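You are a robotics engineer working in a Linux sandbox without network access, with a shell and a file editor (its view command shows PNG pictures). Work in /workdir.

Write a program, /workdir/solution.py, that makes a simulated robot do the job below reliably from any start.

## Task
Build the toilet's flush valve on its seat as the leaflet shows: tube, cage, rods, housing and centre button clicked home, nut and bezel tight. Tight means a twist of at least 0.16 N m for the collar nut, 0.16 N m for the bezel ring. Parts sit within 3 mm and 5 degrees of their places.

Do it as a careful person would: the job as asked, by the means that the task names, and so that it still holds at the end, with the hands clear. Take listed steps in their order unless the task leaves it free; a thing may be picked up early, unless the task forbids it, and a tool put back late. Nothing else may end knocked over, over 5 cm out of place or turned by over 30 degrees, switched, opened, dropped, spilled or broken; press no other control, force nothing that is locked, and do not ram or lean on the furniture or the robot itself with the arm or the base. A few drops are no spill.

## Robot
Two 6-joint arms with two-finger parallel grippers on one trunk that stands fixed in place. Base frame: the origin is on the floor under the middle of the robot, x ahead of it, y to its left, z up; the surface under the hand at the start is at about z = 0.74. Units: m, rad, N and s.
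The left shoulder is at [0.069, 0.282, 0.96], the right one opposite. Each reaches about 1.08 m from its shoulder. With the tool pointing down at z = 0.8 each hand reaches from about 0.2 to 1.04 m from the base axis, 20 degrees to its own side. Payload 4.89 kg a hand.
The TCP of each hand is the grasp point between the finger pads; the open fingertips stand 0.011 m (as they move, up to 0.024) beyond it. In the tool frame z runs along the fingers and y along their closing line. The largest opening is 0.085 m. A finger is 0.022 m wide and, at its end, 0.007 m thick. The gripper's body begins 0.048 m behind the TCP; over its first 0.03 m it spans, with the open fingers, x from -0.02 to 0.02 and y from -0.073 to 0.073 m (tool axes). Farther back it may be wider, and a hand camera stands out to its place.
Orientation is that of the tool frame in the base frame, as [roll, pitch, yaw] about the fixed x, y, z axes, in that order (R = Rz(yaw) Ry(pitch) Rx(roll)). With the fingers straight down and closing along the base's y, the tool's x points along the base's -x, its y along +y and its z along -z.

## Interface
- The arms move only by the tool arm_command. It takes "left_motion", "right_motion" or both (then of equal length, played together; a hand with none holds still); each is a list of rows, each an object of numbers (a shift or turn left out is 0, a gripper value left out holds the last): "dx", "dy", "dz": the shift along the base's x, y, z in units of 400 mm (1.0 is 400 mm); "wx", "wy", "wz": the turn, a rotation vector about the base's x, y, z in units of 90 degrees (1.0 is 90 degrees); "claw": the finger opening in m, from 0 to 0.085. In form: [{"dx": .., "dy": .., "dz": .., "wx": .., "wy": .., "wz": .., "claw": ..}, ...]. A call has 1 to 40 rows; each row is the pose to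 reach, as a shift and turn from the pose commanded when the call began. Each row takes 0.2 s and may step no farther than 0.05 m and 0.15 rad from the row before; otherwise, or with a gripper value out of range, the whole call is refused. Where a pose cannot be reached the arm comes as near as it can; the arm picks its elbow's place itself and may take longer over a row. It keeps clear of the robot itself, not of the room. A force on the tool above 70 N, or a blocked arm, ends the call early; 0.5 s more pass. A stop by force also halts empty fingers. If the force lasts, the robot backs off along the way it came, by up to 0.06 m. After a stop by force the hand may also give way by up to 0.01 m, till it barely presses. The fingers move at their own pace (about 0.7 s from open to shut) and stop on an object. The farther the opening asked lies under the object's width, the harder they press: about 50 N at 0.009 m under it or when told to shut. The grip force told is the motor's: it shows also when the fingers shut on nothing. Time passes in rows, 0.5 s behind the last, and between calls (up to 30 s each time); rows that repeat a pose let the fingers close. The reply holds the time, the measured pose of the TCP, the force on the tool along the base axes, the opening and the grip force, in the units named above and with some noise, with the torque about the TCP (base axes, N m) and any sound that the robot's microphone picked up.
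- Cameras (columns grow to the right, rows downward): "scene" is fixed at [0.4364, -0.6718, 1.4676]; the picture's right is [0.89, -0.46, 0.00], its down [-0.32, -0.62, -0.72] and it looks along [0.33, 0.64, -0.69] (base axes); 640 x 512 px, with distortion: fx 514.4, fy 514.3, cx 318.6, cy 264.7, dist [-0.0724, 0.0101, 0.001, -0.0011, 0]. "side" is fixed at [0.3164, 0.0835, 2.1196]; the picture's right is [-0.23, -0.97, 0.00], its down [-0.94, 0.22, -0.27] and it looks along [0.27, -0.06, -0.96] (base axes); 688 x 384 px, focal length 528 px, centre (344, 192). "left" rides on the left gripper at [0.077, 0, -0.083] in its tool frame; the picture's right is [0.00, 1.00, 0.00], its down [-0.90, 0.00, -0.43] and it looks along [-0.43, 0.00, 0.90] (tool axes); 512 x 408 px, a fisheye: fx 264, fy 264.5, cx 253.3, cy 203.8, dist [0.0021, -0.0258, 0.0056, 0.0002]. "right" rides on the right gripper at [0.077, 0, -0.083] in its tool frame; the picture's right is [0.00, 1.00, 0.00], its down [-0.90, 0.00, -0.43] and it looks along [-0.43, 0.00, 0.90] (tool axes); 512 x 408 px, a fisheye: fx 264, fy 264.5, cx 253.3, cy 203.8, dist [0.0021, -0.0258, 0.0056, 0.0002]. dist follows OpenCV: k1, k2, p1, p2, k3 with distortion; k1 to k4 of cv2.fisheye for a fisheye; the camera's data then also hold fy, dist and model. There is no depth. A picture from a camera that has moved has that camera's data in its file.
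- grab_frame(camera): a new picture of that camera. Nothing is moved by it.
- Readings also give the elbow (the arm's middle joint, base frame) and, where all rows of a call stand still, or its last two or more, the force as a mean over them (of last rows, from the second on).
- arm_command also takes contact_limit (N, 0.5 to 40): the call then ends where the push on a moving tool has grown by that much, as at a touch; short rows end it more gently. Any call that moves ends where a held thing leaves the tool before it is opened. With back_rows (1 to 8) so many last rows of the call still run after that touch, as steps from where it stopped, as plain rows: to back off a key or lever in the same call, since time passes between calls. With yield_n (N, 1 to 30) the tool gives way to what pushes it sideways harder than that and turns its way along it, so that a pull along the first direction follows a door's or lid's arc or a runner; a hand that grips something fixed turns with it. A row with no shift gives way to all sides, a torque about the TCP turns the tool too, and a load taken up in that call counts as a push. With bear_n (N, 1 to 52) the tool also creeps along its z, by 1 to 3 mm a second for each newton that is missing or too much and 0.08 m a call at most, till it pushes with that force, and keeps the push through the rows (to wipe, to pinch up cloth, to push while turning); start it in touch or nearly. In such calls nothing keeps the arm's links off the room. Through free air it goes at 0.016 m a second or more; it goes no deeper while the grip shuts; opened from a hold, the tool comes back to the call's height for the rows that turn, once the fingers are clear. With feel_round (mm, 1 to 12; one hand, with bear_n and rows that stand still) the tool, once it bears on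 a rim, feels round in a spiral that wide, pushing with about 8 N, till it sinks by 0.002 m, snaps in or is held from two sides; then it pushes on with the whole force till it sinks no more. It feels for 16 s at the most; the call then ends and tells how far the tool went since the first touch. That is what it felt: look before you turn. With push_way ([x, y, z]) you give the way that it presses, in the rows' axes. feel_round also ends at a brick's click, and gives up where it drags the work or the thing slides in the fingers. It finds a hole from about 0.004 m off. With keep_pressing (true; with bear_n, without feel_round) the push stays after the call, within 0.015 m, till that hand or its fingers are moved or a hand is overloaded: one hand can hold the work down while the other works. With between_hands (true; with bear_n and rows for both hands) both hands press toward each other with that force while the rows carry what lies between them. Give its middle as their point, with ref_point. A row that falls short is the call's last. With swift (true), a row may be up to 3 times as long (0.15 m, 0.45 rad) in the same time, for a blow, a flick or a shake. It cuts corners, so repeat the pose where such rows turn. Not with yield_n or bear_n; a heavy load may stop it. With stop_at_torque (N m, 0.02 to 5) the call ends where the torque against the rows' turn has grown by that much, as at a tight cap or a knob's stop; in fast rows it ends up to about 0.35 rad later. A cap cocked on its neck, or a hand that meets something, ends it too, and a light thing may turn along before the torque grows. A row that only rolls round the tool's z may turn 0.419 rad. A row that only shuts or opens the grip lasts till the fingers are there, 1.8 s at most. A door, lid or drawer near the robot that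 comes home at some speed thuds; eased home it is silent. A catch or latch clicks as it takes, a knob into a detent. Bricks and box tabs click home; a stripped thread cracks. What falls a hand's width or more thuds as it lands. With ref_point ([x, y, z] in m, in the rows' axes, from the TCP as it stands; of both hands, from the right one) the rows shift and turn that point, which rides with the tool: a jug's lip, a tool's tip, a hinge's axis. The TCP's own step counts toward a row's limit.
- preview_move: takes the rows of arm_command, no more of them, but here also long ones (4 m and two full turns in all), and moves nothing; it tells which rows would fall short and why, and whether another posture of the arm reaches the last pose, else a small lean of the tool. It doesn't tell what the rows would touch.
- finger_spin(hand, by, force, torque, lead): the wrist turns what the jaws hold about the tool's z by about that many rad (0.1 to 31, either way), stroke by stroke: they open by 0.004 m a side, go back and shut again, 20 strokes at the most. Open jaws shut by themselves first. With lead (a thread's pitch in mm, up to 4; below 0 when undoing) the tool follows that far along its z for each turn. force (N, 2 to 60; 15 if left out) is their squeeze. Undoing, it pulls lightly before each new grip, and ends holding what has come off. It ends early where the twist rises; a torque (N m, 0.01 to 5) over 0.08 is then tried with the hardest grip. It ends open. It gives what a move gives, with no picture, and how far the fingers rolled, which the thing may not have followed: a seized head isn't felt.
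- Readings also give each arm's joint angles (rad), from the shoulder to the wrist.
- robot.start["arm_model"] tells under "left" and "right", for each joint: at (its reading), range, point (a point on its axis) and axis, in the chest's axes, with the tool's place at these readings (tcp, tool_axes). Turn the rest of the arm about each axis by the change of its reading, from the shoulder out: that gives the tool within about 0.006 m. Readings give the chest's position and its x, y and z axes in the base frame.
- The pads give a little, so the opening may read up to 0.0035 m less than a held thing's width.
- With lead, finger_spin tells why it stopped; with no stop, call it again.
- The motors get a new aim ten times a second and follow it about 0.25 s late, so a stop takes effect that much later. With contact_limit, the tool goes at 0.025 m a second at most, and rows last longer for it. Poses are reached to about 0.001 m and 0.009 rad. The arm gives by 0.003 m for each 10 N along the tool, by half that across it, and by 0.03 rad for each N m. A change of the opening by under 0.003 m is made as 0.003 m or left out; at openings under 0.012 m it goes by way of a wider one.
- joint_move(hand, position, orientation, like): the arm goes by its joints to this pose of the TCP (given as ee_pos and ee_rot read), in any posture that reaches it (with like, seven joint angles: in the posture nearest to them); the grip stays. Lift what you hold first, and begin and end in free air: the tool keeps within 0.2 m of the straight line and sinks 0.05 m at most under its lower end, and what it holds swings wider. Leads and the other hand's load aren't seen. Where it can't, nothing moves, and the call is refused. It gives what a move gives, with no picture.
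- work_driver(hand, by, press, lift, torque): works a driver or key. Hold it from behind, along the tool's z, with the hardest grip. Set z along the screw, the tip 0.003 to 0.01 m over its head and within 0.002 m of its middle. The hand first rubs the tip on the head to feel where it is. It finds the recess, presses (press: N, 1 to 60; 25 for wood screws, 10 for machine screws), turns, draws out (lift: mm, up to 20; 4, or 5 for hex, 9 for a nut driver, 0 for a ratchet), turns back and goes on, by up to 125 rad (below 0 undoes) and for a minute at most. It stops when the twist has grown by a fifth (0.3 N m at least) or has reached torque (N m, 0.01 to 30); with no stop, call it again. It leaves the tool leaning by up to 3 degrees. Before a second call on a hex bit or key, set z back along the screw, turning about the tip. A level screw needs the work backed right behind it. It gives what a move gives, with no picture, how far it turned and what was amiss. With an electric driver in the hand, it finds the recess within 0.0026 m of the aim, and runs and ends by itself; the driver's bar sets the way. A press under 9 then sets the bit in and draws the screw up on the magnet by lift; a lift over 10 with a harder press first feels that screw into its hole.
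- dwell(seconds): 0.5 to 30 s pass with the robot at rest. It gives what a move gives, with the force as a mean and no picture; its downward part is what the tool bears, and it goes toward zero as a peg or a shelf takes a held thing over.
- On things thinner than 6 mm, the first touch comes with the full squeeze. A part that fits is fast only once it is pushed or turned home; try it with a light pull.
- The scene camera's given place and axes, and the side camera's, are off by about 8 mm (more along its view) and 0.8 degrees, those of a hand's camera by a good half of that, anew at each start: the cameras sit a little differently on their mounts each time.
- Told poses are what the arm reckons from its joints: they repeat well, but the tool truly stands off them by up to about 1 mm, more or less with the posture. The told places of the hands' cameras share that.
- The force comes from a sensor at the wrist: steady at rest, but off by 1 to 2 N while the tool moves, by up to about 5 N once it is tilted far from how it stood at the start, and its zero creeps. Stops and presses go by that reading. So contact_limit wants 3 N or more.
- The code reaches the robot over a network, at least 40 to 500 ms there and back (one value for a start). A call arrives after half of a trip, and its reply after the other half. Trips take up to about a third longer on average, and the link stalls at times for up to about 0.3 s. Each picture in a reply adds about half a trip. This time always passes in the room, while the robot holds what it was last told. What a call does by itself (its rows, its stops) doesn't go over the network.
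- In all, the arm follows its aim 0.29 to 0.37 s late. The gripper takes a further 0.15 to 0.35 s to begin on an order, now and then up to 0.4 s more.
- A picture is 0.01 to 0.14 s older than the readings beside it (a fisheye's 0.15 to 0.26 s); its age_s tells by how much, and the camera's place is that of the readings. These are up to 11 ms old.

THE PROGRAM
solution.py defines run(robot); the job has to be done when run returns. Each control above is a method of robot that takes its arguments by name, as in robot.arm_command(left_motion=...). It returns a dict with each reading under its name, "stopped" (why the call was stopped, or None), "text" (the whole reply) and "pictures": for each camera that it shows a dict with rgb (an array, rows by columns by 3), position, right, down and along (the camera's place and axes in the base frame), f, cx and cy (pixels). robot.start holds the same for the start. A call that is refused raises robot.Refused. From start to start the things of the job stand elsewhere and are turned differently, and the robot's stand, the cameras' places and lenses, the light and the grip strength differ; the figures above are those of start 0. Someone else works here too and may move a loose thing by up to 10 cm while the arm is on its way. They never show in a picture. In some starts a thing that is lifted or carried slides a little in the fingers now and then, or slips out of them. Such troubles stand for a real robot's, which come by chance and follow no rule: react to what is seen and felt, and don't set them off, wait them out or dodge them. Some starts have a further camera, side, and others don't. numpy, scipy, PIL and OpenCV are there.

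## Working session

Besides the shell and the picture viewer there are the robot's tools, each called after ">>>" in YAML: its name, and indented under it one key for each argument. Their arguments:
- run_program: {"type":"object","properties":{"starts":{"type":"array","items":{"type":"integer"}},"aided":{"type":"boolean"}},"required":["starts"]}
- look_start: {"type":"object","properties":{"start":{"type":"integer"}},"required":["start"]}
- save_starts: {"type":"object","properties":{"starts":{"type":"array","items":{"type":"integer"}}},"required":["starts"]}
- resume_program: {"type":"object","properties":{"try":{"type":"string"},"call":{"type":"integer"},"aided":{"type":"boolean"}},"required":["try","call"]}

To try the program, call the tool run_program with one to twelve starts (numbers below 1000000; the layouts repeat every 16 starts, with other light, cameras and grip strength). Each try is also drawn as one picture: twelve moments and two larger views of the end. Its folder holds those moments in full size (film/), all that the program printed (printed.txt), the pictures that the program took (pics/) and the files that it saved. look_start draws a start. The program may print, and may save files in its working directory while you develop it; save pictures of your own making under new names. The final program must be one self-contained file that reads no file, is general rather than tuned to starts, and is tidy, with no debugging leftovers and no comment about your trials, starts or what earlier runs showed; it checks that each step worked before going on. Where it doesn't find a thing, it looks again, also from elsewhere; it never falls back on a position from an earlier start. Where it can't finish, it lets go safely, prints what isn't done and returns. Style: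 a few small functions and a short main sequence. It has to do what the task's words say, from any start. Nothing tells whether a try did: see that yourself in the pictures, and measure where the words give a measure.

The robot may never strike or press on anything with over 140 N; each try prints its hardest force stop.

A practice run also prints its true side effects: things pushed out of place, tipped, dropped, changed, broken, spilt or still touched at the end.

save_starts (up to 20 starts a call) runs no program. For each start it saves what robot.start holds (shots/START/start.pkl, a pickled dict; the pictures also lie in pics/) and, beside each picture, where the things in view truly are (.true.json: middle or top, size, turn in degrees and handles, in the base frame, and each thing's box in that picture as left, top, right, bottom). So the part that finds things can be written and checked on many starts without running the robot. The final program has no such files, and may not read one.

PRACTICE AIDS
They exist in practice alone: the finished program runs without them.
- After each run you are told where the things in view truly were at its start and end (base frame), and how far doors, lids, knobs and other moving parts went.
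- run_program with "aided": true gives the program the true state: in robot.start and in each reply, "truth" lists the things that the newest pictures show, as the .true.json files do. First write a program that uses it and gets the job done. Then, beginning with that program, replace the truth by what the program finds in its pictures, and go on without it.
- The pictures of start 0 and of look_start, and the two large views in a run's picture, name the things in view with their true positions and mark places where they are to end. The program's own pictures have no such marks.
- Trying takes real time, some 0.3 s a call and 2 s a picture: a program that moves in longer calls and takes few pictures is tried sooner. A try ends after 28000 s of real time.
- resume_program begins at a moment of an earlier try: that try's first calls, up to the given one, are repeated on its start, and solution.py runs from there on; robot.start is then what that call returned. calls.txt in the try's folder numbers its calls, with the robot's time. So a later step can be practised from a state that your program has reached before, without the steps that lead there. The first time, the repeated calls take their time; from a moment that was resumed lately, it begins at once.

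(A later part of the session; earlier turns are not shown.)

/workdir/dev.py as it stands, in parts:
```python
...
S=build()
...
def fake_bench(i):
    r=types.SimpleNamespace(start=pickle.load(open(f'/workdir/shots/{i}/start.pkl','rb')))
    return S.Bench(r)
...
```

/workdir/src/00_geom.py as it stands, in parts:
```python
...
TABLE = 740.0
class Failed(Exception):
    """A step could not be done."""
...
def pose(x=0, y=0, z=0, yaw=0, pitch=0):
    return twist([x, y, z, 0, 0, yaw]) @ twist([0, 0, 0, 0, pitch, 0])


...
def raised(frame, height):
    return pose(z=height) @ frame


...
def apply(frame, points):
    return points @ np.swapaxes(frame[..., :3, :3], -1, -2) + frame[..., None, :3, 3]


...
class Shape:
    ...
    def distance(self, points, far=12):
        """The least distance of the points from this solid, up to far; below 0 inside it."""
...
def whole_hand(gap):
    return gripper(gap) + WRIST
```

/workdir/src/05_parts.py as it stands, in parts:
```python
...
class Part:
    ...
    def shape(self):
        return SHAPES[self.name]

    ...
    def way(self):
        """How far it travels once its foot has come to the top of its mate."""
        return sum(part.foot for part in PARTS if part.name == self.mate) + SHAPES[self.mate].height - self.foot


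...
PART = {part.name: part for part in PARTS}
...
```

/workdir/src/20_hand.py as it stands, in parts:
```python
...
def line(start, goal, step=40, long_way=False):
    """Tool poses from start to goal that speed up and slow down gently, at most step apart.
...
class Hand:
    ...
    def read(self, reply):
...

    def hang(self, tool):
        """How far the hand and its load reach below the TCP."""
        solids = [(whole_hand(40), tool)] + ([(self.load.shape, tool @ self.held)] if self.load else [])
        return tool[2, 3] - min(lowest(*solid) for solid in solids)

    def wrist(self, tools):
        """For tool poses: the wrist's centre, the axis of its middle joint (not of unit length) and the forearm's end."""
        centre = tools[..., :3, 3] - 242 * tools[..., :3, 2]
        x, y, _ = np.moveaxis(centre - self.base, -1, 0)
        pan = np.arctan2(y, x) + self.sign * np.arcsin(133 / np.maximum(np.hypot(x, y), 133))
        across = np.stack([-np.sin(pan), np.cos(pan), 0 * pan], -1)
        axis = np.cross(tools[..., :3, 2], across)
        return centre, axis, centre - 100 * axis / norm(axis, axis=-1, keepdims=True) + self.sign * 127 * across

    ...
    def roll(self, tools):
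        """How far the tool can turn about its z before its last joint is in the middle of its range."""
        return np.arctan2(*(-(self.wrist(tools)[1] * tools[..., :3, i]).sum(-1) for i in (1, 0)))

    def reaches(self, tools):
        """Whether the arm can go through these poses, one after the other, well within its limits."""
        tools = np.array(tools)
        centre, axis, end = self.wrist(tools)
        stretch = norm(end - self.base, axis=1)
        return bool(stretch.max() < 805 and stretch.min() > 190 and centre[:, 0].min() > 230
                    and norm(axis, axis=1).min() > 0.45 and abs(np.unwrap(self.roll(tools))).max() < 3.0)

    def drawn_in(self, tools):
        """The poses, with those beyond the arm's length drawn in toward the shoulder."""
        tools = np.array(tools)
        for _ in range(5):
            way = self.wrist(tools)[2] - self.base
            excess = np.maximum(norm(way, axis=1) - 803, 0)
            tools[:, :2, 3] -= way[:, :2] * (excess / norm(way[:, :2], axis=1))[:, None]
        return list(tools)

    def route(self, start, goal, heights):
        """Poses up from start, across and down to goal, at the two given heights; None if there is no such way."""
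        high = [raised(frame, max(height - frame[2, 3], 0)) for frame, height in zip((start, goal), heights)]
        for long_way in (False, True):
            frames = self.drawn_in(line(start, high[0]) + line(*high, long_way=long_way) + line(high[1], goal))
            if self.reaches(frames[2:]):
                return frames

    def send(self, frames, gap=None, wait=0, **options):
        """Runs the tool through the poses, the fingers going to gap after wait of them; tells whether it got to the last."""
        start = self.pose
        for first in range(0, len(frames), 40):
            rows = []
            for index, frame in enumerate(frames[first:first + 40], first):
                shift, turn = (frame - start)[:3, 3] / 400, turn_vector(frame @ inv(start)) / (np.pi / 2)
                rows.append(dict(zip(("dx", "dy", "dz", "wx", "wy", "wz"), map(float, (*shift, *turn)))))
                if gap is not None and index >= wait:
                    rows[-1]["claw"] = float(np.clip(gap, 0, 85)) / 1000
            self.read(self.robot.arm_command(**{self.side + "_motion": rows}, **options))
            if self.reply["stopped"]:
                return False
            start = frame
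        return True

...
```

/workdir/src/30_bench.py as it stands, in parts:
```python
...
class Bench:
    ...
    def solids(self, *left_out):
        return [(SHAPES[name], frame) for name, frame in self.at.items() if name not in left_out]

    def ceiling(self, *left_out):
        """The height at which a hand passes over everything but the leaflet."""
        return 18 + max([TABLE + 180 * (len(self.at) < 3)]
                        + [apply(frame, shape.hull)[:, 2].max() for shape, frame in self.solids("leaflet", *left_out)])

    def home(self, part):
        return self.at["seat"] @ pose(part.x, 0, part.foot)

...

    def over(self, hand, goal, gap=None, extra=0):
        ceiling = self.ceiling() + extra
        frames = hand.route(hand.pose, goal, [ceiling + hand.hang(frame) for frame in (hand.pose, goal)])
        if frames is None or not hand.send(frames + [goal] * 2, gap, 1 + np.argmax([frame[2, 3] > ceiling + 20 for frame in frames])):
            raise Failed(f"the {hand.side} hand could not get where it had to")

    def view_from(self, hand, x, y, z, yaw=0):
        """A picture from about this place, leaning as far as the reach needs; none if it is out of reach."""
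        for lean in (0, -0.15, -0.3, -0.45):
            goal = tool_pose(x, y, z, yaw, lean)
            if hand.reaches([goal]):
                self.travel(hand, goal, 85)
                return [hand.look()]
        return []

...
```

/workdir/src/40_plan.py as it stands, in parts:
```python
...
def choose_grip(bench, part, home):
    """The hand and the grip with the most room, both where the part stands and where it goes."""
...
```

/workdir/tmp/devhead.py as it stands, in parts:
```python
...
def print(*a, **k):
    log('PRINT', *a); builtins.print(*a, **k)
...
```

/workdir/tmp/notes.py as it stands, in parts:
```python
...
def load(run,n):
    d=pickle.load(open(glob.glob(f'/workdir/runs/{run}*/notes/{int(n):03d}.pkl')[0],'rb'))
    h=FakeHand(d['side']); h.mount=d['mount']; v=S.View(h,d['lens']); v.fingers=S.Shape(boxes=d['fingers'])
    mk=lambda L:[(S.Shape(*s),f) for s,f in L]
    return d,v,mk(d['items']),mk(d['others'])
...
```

```bash
cd /workdir; cut -c1-260 runs/026_start9/log.txt
```

```text
[288] CHECKPOINT before button housing
[288] button housing right lean 0.0 slide 0
[291] #1 spot button housing fit=0.54 moved=[0.05 0.57 0.03]
[296] #2 held button housing fit=[0.49 0.49] moved=[-0.54  0.45 -0.33] tilt=[ -1. -27.   0.]
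[296] #3 mate overflow tube fit=0.52 moved=[-0.4  0.1 -0. ] tilt=[ 0.  0. -0.]
[298] #4 held button housing fit=[0.51 0.49] moved=[-0.03  0.02 -0.01] tilt=[-0. -1.  0.]
[298] #5 mate overflow tube fit=0.38 moved=[-0.01  0.56  0.  ] tilt=[ 1.  0. -0.]
[300] down [0.12 0.73 1.93] [ 0.8 -0.9  1.8]
[301] press 22 [0.28 0.65 1.72] [ 1.2 -0.5  2.4] 0
[302]   >> heard: snap
[302] press 30 [0.89 0.43 0.32] [1.5 0.  2.6] -1
[305] #6 check button housing fit=0.49 moved=[-0.8   0.44 -0.54]
[305] CHECKPOINT before ring button
[305] ring button right lean 0.0 slide 0
[307] #7 spot ring button fit=0.41 moved=[-0.32  0.25 -0.  ]
[312] #8 held ring button fit=[0.58 0.57] moved=[-0.3   0.42  0.5 ] tilt=[ -0. -20.   0.]
[312] #9 mate button housing fit=0.54 moved=[-1.38  0.28  0.  ] tilt=[ 1. -2. -0.]
[314] #10 held ring button fit=[0.59 0.56] moved=[ 0.04  0.02 -0.09] tilt=[-0. -1.  0.]
[314] #11 mate button housing fit=0.51 moved=[-1.16  0.29 -0.  ] tilt=[ 1. -0. -0.]
[316] down [-0.1   0.43 -0.25] [ 1.1 -0.7  1.5]
[319] #12 check ring button fit=0.3 moved=[-0.15  0.21 -4.7 ]
[319] CHECKPOINT before centre button
[319] centre button right lean 1.57 slide 0
[321] #13 spot centre button fit=0.55 moved=[-1.14  0.36  0.  ]
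[327] #14 held centre button fit=[0.39 0.35] moved=[ 0.01 -0.26 -0.13] tilt=[ 0. -3.  0.]
[327] #15 mate ring button fit=0.28 moved=[ 0.18 -0.47 -0.  ] tilt=[ 0.  0. -0.]
[329] #16 held centre button fit=[0.36 0.43] moved=[-0.05  0.1   0.01] tilt=[-0. -3. -0.]
[329] #17 mate ring button fit=0.31 moved=[ 0.49 -0.89 -0.01] tilt=[ 0.  0. -0.]
[331] down [-0.54  0.31  1.34] [ 4.9 -6.4  2.2]
[332]   >> heard: snap
[332] press 22 [0.4  0.56 0.06] [ 5.2 -6.8  1.6] -1
[335] #18 check centre button fit=0.36 moved=[-0.06 -0.29 -0.91]
[335] CHECKPOINT before bezel ring
[335] bezel ring right lean 0.0 slide 0
[338] #19 spot bezel ring fit=0.5 moved=[ 0.32 -0.17 -0.  ]
[343] #20 held bezel ring fit=[0.37 0.37] moved=[ 0.26  0.28 -1.05] tilt=[-0.  1. -0.]
[343] #21 mate ring button fit=0.24 moved=[-0.98 -0.57 -0.01] tilt=[-0.  1. -0.]
[345] #22 held bezel ring fit=[0.38 0.38] moved=[ 0.28  0.02 -0.33] tilt=[-1. -0.  0.]
[345] #23 mate ring button fit=0.37 moved=[-1.14 -0.7  -0.01] tilt=[-0.  0. -0.]
[347] down [0.32 0.12 8.21] [ 1.2 -1.   1.6]
[350] #24 check bezel ring fit=0.4 moved=[ 0.74 -0.15  6.65]
[354] stroke False 5.33 -2.74 [ 0.  -3.2 17.4] 0.01
[355] CHECKPOINT stroke
[359] stroke False 3.53 -2.75 [ 0.  -3.2 18.1] 0.01
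[360] CHECKPOINT stroke
[364] stroke False 1.83 -2.74 [-0.6 -3.  16. ] 0.02
[365] CHECKPOINT stroke
[369] stroke True 1.93 0.84 [ 0.9 -0.1  2.4] -0.04
[370] CHECKPOINT stroke
[371] CHECKPOINT run down
[371] pair [(np.float64(8.2), np.float64(3.0), 'left', array([ 0.5 , -0.87,  0.  ]), -1), (np.float64(8.2), np.float64(3.0), 'left', array([ 0.87, -0.5 ,  0.  ]), -1), (np.float64(8.2), np.float64(3.0), 'left', array([ 0.87, -0.5 ,  0.  ]), -1)]
[376] holder [-0.23  0.03 -0.1 ] [-0.6 -2.9  0.6] 50.8
[380] turn True 0.04 [-0.19  0.06  0.53] [ 1.3 -0.7 -0.2] -0.01 -0.27 holder [-1.2, -3.2, 1.2] [0.02, -0.02, 0.6] stopped in row 4 (right hand): the torque grew by the amount asked; the commanded pose is now the measured one
[381] beze 0.978 -157.0 ; over 0.878 -27.0 ; butt 0.966 -141.0
[385] turn True 0.04 [ 0.21 -0.24 -0.17] [ 1.3 -1.1  0.4] -0.02 -0.29 holder [-1.0, -3.4, 1.1] [-0.01, -0.02, 0.61] stopped in row 4 (right hand): the torque grew by the amount asked; the commanded pose is now the measured one
[386] beze 0.978 -159.0 ; over 0.878 -27.0 ; butt 0.966 -141.0
[392] #25 check bezel ring fit=0.49 moved=[ 0.06  0.04 11.79]
[395] CHECKPOINT end
```

View /workdir/runs/026_start9/film.png

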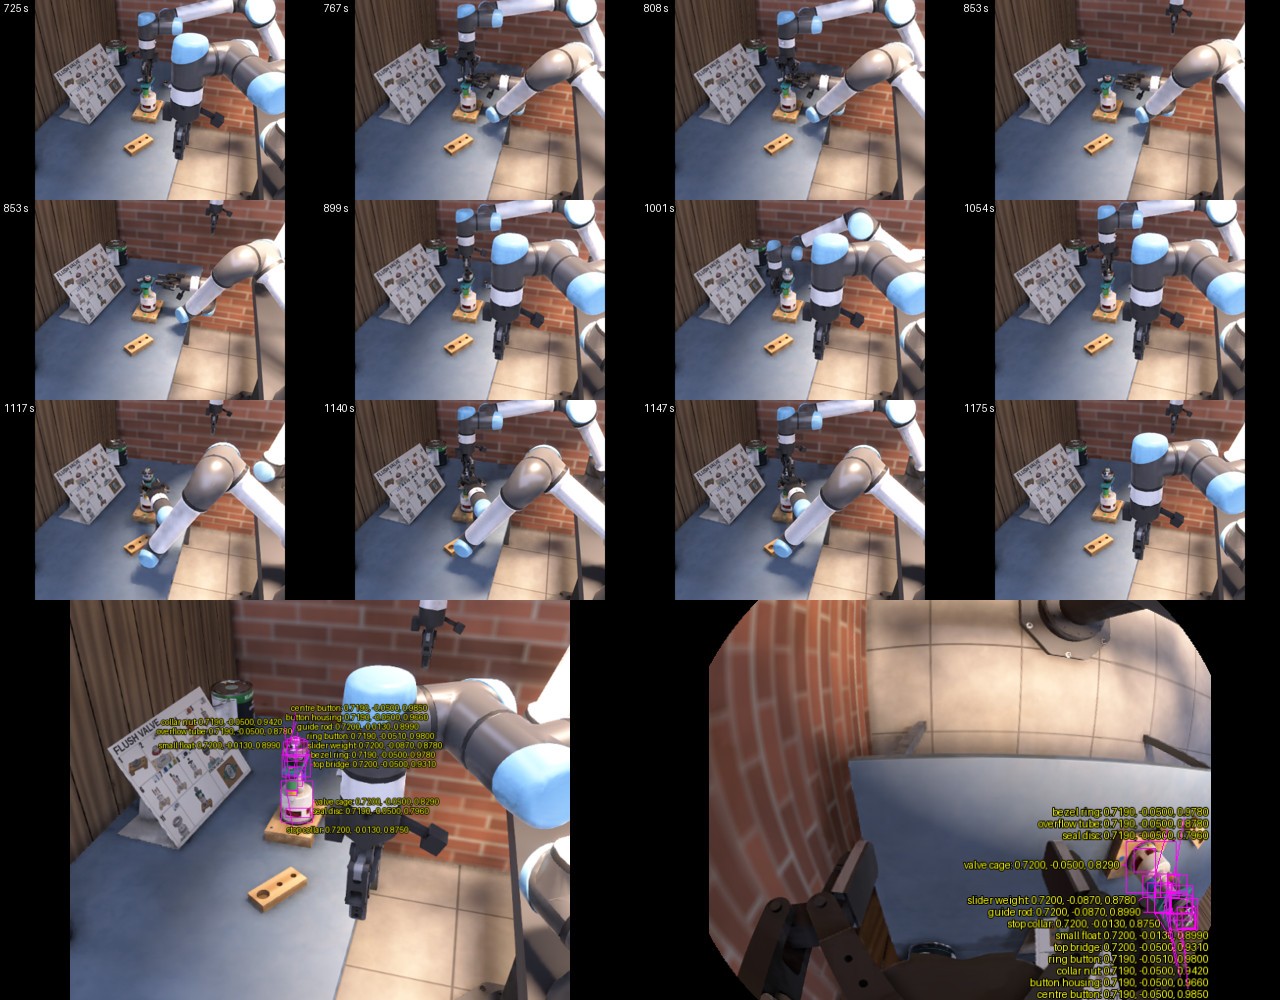

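```bash
cd /workdir; tail -75 runs/023_start3/log.txt | cut -c1-200; ls runs/023_start3/state_*
```

```text
[233] down [0.   0.   0.85] [-0.1  0.8  1.7]
[236] #55 check small float fit=0.57 moved=[-0.7  -0.19  0.36]
[239]   >> heard: snap
[239] top first rod 28 [ 0.47  0.35 -3.8 ] [-1.7  1.9  4.6] 0
[240] CHECKPOINT before top bridge
[240] top bridge right lean 0.0 slide 0
[243] #56 spot top bridge fit=0.8 moved=[0.44 0.44 0.04]
[248] #57 held top bridge fit=[0.72 0.72] moved=[ 0.54  0.25 -0.65] tilt=[-0.  1. -0.]
[248] #58 mate overflow tube fit=0.0 moved=[ 0.  0. -0.] tilt=[ 0.  0. -0.]
[250] #59 held top bridge fit=[0.71 0.71] moved=[ 0.03  0.01 -0.04] tilt=[0. 1. 0.]
[250] #60 mate overflow tube fit=0.0 moved=[ 0.  0. -0.] tilt=[ 0.  0. -0.]
[252]   >> heard: pop
[252] down [-0.02  0.71  0.75] [ 0.3 -0.8  2.1]
[255] #61 check top bridge fit=0.6 moved=[-0.12  0.47  0.38]
[259] top overflow tube 28 [ 0.21  0.53 -1.3 ] [-1.1  1.3  4.3] 1
[260] top overflow tube 40 [ 0.31  0.33 -1.2 ] [-1.5  1.4  3.9] 1
[261] top overflow tube 52 [ 0.31  0.73 -1.6 ] [-8.6  4.5 52.5] 1
[266] top second rod 28 [ 0.34  0.02 -3.23] [-0.9 -0.9  5. ] 1
[267] top second rod 40 [ 1.34  0.12 -2.93] [-3.4 -1.4  6. ] 1
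[268] top second rod 52 [ 1.64  0.52 -3.63] [-6.4 -5.3 51.6] 1
[273]   >> heard: snap
[273] top first rod 28 [-0.49  0.57 -4.4 ] [-0.7  0.7  5. ] 0
[274] CHECKPOINT before collar nut
[274] collar nut right lean 0.0 slide 0
[277] #62 spot collar nut fit=0.53 moved=[0.36 1.01 0.03]
[282] #63 held collar nut fit=[0.41 0.41] moved=[ 0.27  0.09 -0.9 ] tilt=[  0. -12.   0.]
[282] #64 mate overflow tube fit=0.4 moved=[ 0.07 -0.06  0.  ] tilt=[ 0.  1. -0.]
[284] #65 held collar nut fit=[0.38 0.39] moved=[ 0.22 -0.01 -0.31] tilt=[ 0. -1.  0.]
[284] #66 mate overflow tube fit=0.44 moved=[ 0.17 -0.38  0.  ] tilt=[-1. -1.  0.]
[286] down [0.08 0.52 7.66] [ 0.9 -0.2  2.5]
[289] #67 check collar nut fit=0.58 moved=[ 0.02 -0.6   7.19]
[293] stroke False 4.15 -2.75 [ 0.1  0.6 19.3] 0.07 []
[293] CHECKPOINT stroke
[298] stroke False 2.75 -2.75 [-0.3 -0.7 18.8] 0.06 []
[298] CHECKPOINT stroke
[303] stroke False 0.55 -2.74 [-1.7 -2.5 20. ] 0.07 []
[303] CHECKPOINT stroke
[308] stroke True 0.55 0.44 [ 0.3 -0.9  3.2] 0.01 []
[308] CHECKPOINT stroke
[313] stroke False -1.65 0.58 [ 0.1 -0.6 21. ] 0.07 []
[313] CHECKPOINT stroke
[318] stroke False -5.95 -2.74 [-1.2 -0.7 21.3] 0.17 []
[318] CHECKPOINT stroke
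[323] stroke True -0.55 2.38 [ 0.2 -1.   2. ] 0.0 []
[323] CHECKPOINT stroke
[328] stroke True -2.25 2.05 [ 0.  -1.2  2.9] 0.02 []
[328] CHECKPOINT stroke
[331] #68 check collar nut fit=0.41 moved=[ 0.02  0.15 -0.98]
[331] CHECKPOINT before button housing
[331] button housing left lean 0.0 slide 0
[334] #69 spot button housing fit=0.59 moved=[0.18 0.52 0.02]
[339] #70 held button housing fit=[0.53 0.53] moved=[-0.08 -0.23  0.12] tilt=[ -1. -20.   0.]
[339] #71 mate overflow tube fit=0.57 moved=[-0.55  0.93 -0.  ] tilt=[-0. -0.  0.]
[341] #72 held button housing fit=[0.55 0.55] moved=[ 0.06 -0.   -0.05] tilt=[ 0. -0.  0.]
[341] #73 mate overflow tube fit=0.1 moved=[-0.09 -0.18  0.  ] tilt=[-0.  0. -0.]
[343] down [ 1.04 -0.22  1.3 ] [0.3 1.1 1.5]
[344]   >> heard: snap
[344] press 22 [ 1.02 -0.21  0.  ] [0.1 0.6 1.1] -1
[347] #74 check button housing fit=0.6 moved=[-0.02  0.59  0.26]
[347] CHECKPOINT before ring button
[347] ring button right lean 0.0 slide 0
[350] #75 spot ring button fit=0.44 moved=[0.26 0.27 0.  ]
[355] #76 held ring button fit=[0.54 0.53] moved=[-0.06  0.21  0.22] tilt=[  0. -14.  -0.]
[355] #77 mate button housing fit=0.39 moved=[-0.81 -0.45  0.  ] tilt=[ 2. -3. -0.]
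[357] #78 held ring button fit=[0.56 0.56] moved=[ 0.15 -0.08 -0.17] tilt=[-0.  4.  0.]
[357] #79 mate button housing fit=0.5 moved=[-0.67 -0.19 -0.  ] tilt=[ 1. -2.  0.]
[359] down [-0.18 -0.28 11.08] [ 0.4 -0.6  1.7]
[360] [ 670.5   99.8 1008.1] F [ 0.5 -1.2  1.3] gap 37.6 55.6 the right tool went since the first touch: [0.0006, 0.0012, -0.0089] | stopped in row 5 (right hand): it sank and bears again, or is held 
[361] down [0.71 0.98 1.5 ] [ 0.6 -1.   1.8]
[364] #80 check ring button fit=0.35 moved=[-0.14  0.46 -0.94]
[364] CHECKPOINT before centre button
[364] centre button right lean 1.35 slide 0
[366] #81 spot centre button fit=0.56 moved=[1.68 1.82 0.  ]
[369] PRINT the right hand could not get where it had to; looking again
[369] PRINT Stopped: the right hand could not get where it had to. Not done: centre button, bezel ring.
runs/023_start3/state_119.pkl
runs/023_start3/state_136.pkl
runs/023_start3/state_155.pkl
runs/023_start3/state_172.pkl
runs/023_start3/state_190.pkl
runs/023_start3/state_204.pkl
runs/023_start3/state_220.pkl
runs/023_start3/state_240.pkl
runs/023_start3/state_274.pkl
runs/023_start3/state_293.pkl
runs/023_start3/state_298.pkl
runs/023_start3/state_303.pkl
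runs/023_start3/state_308.pkl
runs/023_start3/state_313.pkl
runs/023_start3/state_318.pkl
runs/023_start3/state_323.pkl
runs/023_start3/state_328.pkl
runs/023_start3/state_331.pkl
runs/023_start3/state_347.pkl
runs/023_start3/state_364.pkl
runs/023_start3/state_51.pkl
runs/023_start3/state_97.pkl
```

View /workdir/runs/023_start3/film.png

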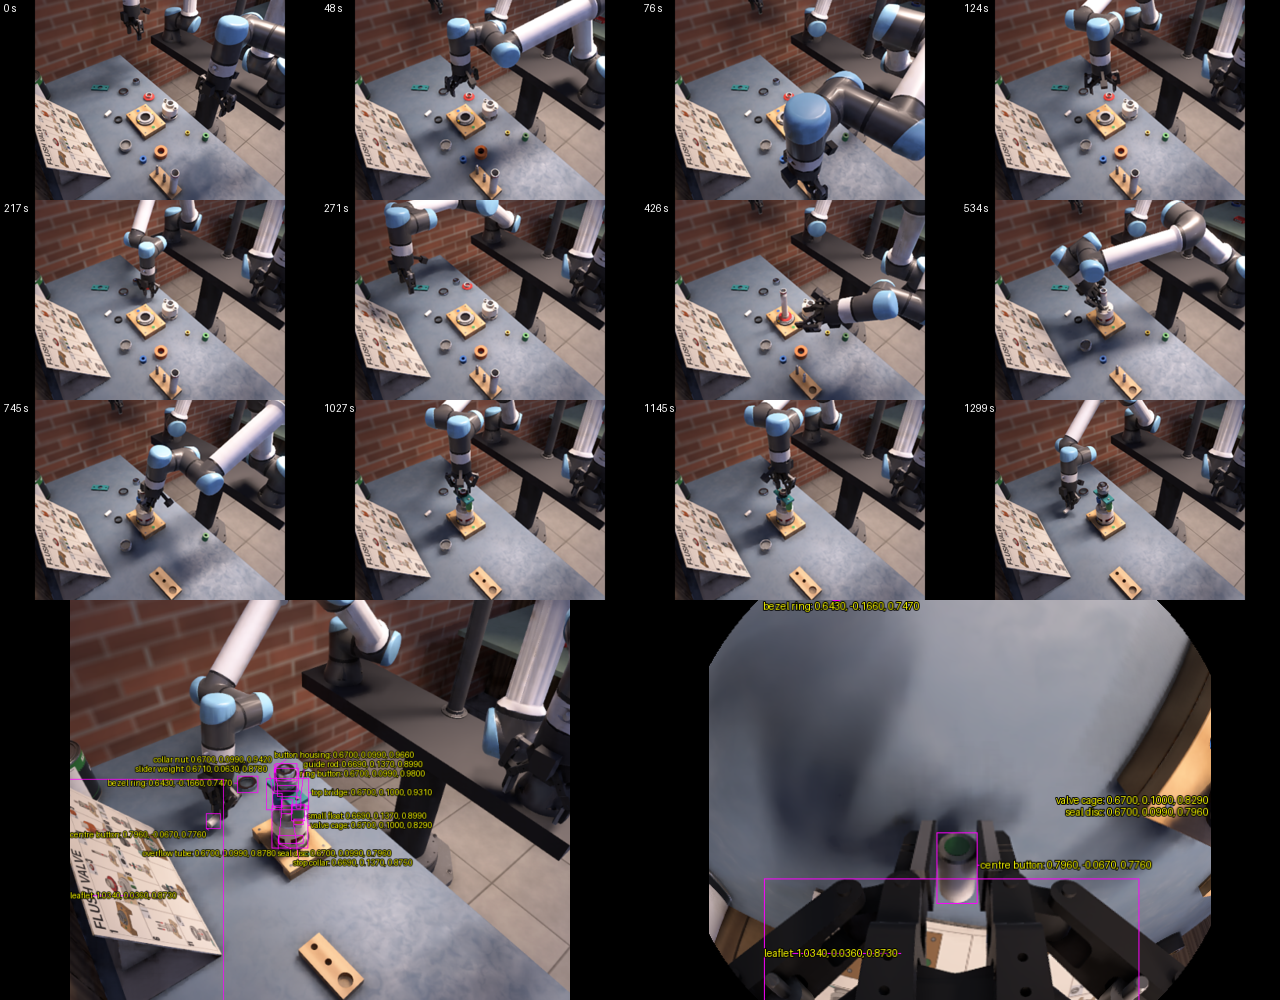

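```bash
cd /workdir; cat > tmp/r3.py <<'EOF'
import sys; sys.path.insert(0,'/workdir')
from dev import *
np.set_printoptions(suppress=True,precision=2,linewidth=200)
S.say=print
st=pickle.load(open('runs/023_start3/state_364.pkl','rb'))
b=fake_bench(3); b.at,b.built=st['at'],st['built']
p=S.PART['centre button']; t=time.time()
pl=S.choose_grip(b,p,b.home(p)); print(time.time()-t, pl.hand.side)
h=pl.hand
a=b.at[p.name]@S.pose(yaw=pl.pick)@pl.grip; g=S.raised(b.home(p),p.way+18)@S.pose(yaw=pl.place)@pl.grip
print(a,g)
hs=[b.ceiling()+30,b.ceiling()+60]
high=[S.raised(f,max(hh-f[2,3],0)) for f,hh in zip((a,g),hs)]
for lw in (False,True):
    fr=np.array(h.drawn_in(S.line(a,high[0])+S.line(*high,long_way=lw)+S.line(high[1],g)))
    c,ax,e=h.wrist(fr); print(lw, np.linalg.norm(e-h.base,axis=1)[::3].round(), np.linalg.norm(ax,axis=1)[::3], np.unwrap(h.roll(fr))[::3],c[::3,0].round(),sep='\n')
EOF
python tmp/r3.py
```

```text
0.3405885696411133 right
[[ -0.93  -0.31   0.21 770.01]
 [ -0.31   0.95   0.07 -76.77]
 [ -0.22   0.    -0.98 769.81]
 [  0.     0.     0.     1.  ]] [[   0.21   -0.26    0.94  651.07]
 [  -0.06   -0.97   -0.25  104.24]
 [   0.98    0.     -0.22 1057.56]
 [   0.      0.      0.      1.  ]]
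False
[627. 634. 656. 685. 693. 701. 718. 742. 770. 798. 803. 803. 803. 784. 741. 693. 659. 645. 639. 637.]
[1.   1.   1.   1.   1.   1.   1.   1.   1.   0.99 0.97 0.91 0.82 0.71 0.58 0.47 0.43 0.45 0.49 0.5 ]
[0.04 0.04 0.04 0.04 0.04 0.09 0.19 0.32 0.47 0.62 0.77 0.91 1.06 1.22 1.45 1.77 2.16 2.5  2.69 2.75]
[720. 720. 720. 720. 720. 726. 736. 750. 761. 764. 737. 701. 665. 617. 558. 507. 468. 442. 428. 423.]
True
[627. 634. 656. 685. 693. 699. 710. 727. 745. 762. 770. 763. 737. 692. 637. 586. 550. 535. 540. 561. 588. 613. 631. 637.]
[1.   1.   1.   1.   1.   1.   1.   1.   1.   1.   0.99 0.97 0.92 0.87 0.84 0.86 0.93 0.99 0.98 0.89 0.75 0.63 0.54 0.5 ]
[ 0.04  0.04  0.04  0.04  0.04 -0.02 -0.13 -0.28 -0.48 -0.69 -0.92 -1.15 -1.41 -1.72 -2.08 -2.47 -2.82 -3.07 -3.24 -3.36 -3.44 -3.49 -3.52 -3.54]
[720. 720. 720. 720. 720. 722. 728. 737. 750. 764. 774. 775. 761. 729. 680. 622. 563. 510. 470. 443. 429. 424. 423. 423.]
```

```bash
cd /workdir; cat runs/0*/replies.txt | awk '/^===/{c=$3} /heard/{print c, $0}' | cut -c1-100 | sort | uniq -c | sort -rn | head -20; grep -A12 -m1 "grab_frame" runs/026_start9/replies.txt | cut -c1-200; grep -h "check" runs/023_*/log.txt | awk '{print $4,$5,$6,$7,$8,$9,$10,$11}' | sort | awk '{k=$1" "$2; a[k]=a[k]" "$3} END{for(k in a) print k, a[k]}' | sed 's/fit=//g'
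```

```text
     30 arm_command heard: snap
      8 arm_command heard: pop
      4 arm_command heard: thud
      2 arm_command heard: pop, pop
      1 finger_spin heard: pop
=== 291 grab_frame {'camera': 'right'}
taken
=== 292 arm_command {'contact_limit': 6}
clock: 873.5
left_ee_pos: [0.4495, 0.5003, 1.08]
left_ee_rot: [3.141, 0.001, 3.138]
left_force: [-0.9, 0.0, -0.6]
left_mean force: [-0.97, -0.24, -0.43]
left_wrist_torque: [-0.01, -0.16, 0.02]
left_finger_gap: 0.0851
left_grip_force: 0.0
left_joint angles: [-0.548, -0.274, 0.0, 1.965, 1.693, 1.569, -0.55]
left_elbow: [-0.035, 0.3539, 1.369]
top bridge  0.59 0.6
seal disc  0.61 0.7 0.71 0.71 0.72 0.73
ring float  0.35 0.48 0.54
ring button  0.35
button housing  0.6
valve cage  0.21 0.23 0.41
small float  0.57 0.62
second rod  0.13 0.41 0.45
overflow tube  0.23 0.48 0.55 0.55 0.56 0.62
slider weight  0.51 0.63
stop collar  0.52 0.53
first rod  0.42 0.52 0.57
collar nut  0.38 0.41 0.58
```

```bash
cd /workdir; python - <<'EOF'
import pickle
s=pickle.load(open('shots/3/start.pkl','rb')); m=s['arm_model']['left']
print(m['range'], m['at'])
EOF
ls tmp/at*.pkl; grep -h "PRINT\|lean" runs/023_start[0168]/log.txt | cut -c1-120 | head -70
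```

```text
[[-2.96706, 2.96706], [-1.65806, 1.95477], [0.0, 0.0], [0.03491, 2.86234], [-1.15192, 4.76475], [-2.96706, 2.96706], [-3.05433, 3.05433]] [-0.18396, 0.04276, 0.0, 1.81183, 1.85476, 1.56992, -0.18169]
tmp/at0.pkl
tmp/at1.pkl
tmp/at10.pkl
tmp/at11.pkl
tmp/at12.pkl
tmp/at13.pkl
tmp/at14.pkl
tmp/at15.pkl
tmp/at2.pkl
tmp/at3.pkl
tmp/at4.pkl
tmp/at5.pkl
tmp/at6.pkl
tmp/at7.pkl
tmp/at8.pkl
tmp/at9.pkl
[51] seal disc left lean 0.0 slide 0
[66] overflow tube left lean 0.0 slide 0
[88] ring float left lean 1.0 slide 0
[108] PRINT the ring float does not go down; looking again
[108] PRINT Stopped: the ring float does not go down. Not done: ring float, valve cage, first rod, second rod, slider we
[51] seal disc left lean 0.0 slide 0
[66] overflow tube left lean 0.0 slide 0
[81] ring float left lean 1.0 slide 0
[100] PRINT the ring float does not go down; looking again
[100] PRINT Stopped: the ring float does not go down. Not done: ring float, valve cage, first rod, second rod, slider we
[51] seal disc left lean 0.0 slide 0
[66] overflow tube left lean 0.0 slide 0
[82] ring float left lean 1.0 slide 0
[100] valve cage left lean 0.62 slide 0
[118] first rod left lean 0.0 slide 0
[133] second rod left lean 0.0 slide 0
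[149] slider weight left lean 0.0 slide 0
[167] PRINT the slider weight does not go down; looking again
[167] PRINT Stopped: the slider weight does not go down. Not done: slider weight, stop collar, small float, top bridge, 
[51] seal disc left lean 0.0 slide 0
[66] overflow tube left lean 0.0 slide 0
[81] ring float left lean 1.0 slide 0
[101] PRINT the ring float does not go down; looking again
[101] PRINT Stopped: the ring float does not go down. Not done: ring float, valve cage, first rod, second rod, slider we
```

```bash
cd /workdir; cp -r src src_v1; python - <<'EOF'
s=open('src/20_hand.py').read()
a=s.index('    def hang('); b=s.index('    def wrist(')
s=s[:a]+s[b:]
a=s.index('    def reaches('); b=s.index('    def drawn_in(')
s=s[:a]+'''    def reaches(self, tools, margin=1):
        """Whether the arm can go through these poses, one after the other, within its limits."""
        tools = np.array(tools)
        centre, axis, end = self.wrist(tools)
        stretch = norm(end - self.base, axis=1)
        return bool(stretch.max() < 809 - 4 * margin and stretch.min() > 190 and centre[:, 0].min() > 215 + 15 * margin
                    and norm(axis, axis=1).min() > 0.35 + 0.1 * margin
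                    and abs(np.unwrap(self.roll(tools))).max() < 3.04 - 0.1 * margin)

    def arm_room(self, tool, solids):
        """The least distance from the wrist and the forearm to the solids and the table."""
        bones = self.bones(tool)
        return min([bones[:, 2].min() - TABLE - 45] + [shape.distance(apply(inv(frame), bones), 70) - 58 for shape, frame in solids])

'''+s[b:]
a=s.index('    def route('); b=s.index('    def send(')
s=s[:a]+'''    def route(self, start, goal, ceiling, solids, load, margin=1):
        """Poses up from start, across above the ceiling and down to goal; None if there is no such way.

        load holds points of what is carried, in the tool frame.
        """
        hull = np.vstack([whole_hand(40).hull, *load])

        def cleared(frame, height):
            return raised(frame, max(height - apply(frame, hull)[:, 2].min(), 0))

        for height, long_way in itertools.product(ceiling + np.array([0, 80, 160]), (False, True)):
            high = cleared(start, height), cleared(goal, height)
            across = [cleared(frame, height) for frame in line(*high, 35, long_way)]
            frames = self.drawn_in(line(start, high[0]) + across + line(high[1], goal))
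            if self.reaches(frames[2:], margin) and all(self.arm_room(frame, solids) > 0 for frame in self.drawn_in(across[::3])):
                return frames

'''+s[b:]
open('src/20_hand.py','w').write(s)

s=open('src/30_bench.py').read()
a=s.index('    def over('); b=s.index('    def view_from(')
s=s[:a]+'''    def over(self, hand, goal, gap=None, extra=0):
        ceiling = self.ceiling() + extra
        load = [apply(hand.held, hand.load.shape.hull)] if hand.load else []
        frames = hand.route(hand.pose, goal, ceiling, self.solids(), load, 0)
        if frames is None or not hand.send(frames + [goal] * 2, gap, 1 + np.argmax([frame[2, 3] > ceiling + 20 for frame in frames])):
            raise Failed(f"the {hand.side} hand could not get where it had to")

'''+s[b:]
open('src/30_bench.py','w').write(s)
EOF
cat > tmp/b.py <<'EOF'
import sys; sys.path.insert(0,'/workdir')
from dev import *
for i in range(16):
    b=fake_bench(i); b.at=pickle.load(open(f'tmp/at{i}.pkl','rb'))
    print(i,[k for k in S.SHAPES if k not in b.at], np.round(b.at['seat'][:2,3]), np.round(b.at['leaflet'][:2,3]), end=' ')
    xy=np.array([f[:2,3] for n,f in b.at.items() if n not in('leaflet',)])-b.at['seat'][:2,3]; print(xy.min(0).round(),xy.max(0).round())
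EOF
python tmp/b.py
```

```text
0 [] [720. -50.] [ 973. -107.] [-164. -313.] [217. 431.]
1 [] [570. 100.] [840.  21.] [-188. -348.] [279. 376.]
2 [] [620.   0.] [ 871. -133.] [-159. -342.] [129. 405.]
3 [] [670.  99.] [938.  41.] [-165. -387.] [155. 347.]
4 [] [620.  51.] [884. -48.] [-145. -361.] [188. 341.]
5 [] [619. -49.] [ 857. -142.] [-165. -335.] [224. 405.]
6 [] [670. 100.] [910. -89.] [-146. -317.] [241. 436.]
7 [] [720.  49.] [992. -12.] [-157. -379.] [181. 474.]
8 [] [520.  50.] [778. -15.] [-183. -388.] [185. 480.]
9 [] [720. -50.] [962. -65.] [-179. -330.] [141. 346.]
10 [] [ 620. -100.] [ 850. -207.] [-117. -442.] [196. 362.]
11 [] [570. -50.] [848. -96.] [-194. -391.] [169. 336.]
12 [] [ 670. -100.] [ 892. -168.] [-162. -335.] [158. 426.]
13 [] [670. -50.] [ 917. -203.] [-153. -423.] [174. 407.]
14 ['valve cage'] [720.   0.] [930. -95.] [-152. -344.] [118. 324.]
15 [] [570.   0.] [ 813. -119.] [-254. -588.] [174. 338.]
```

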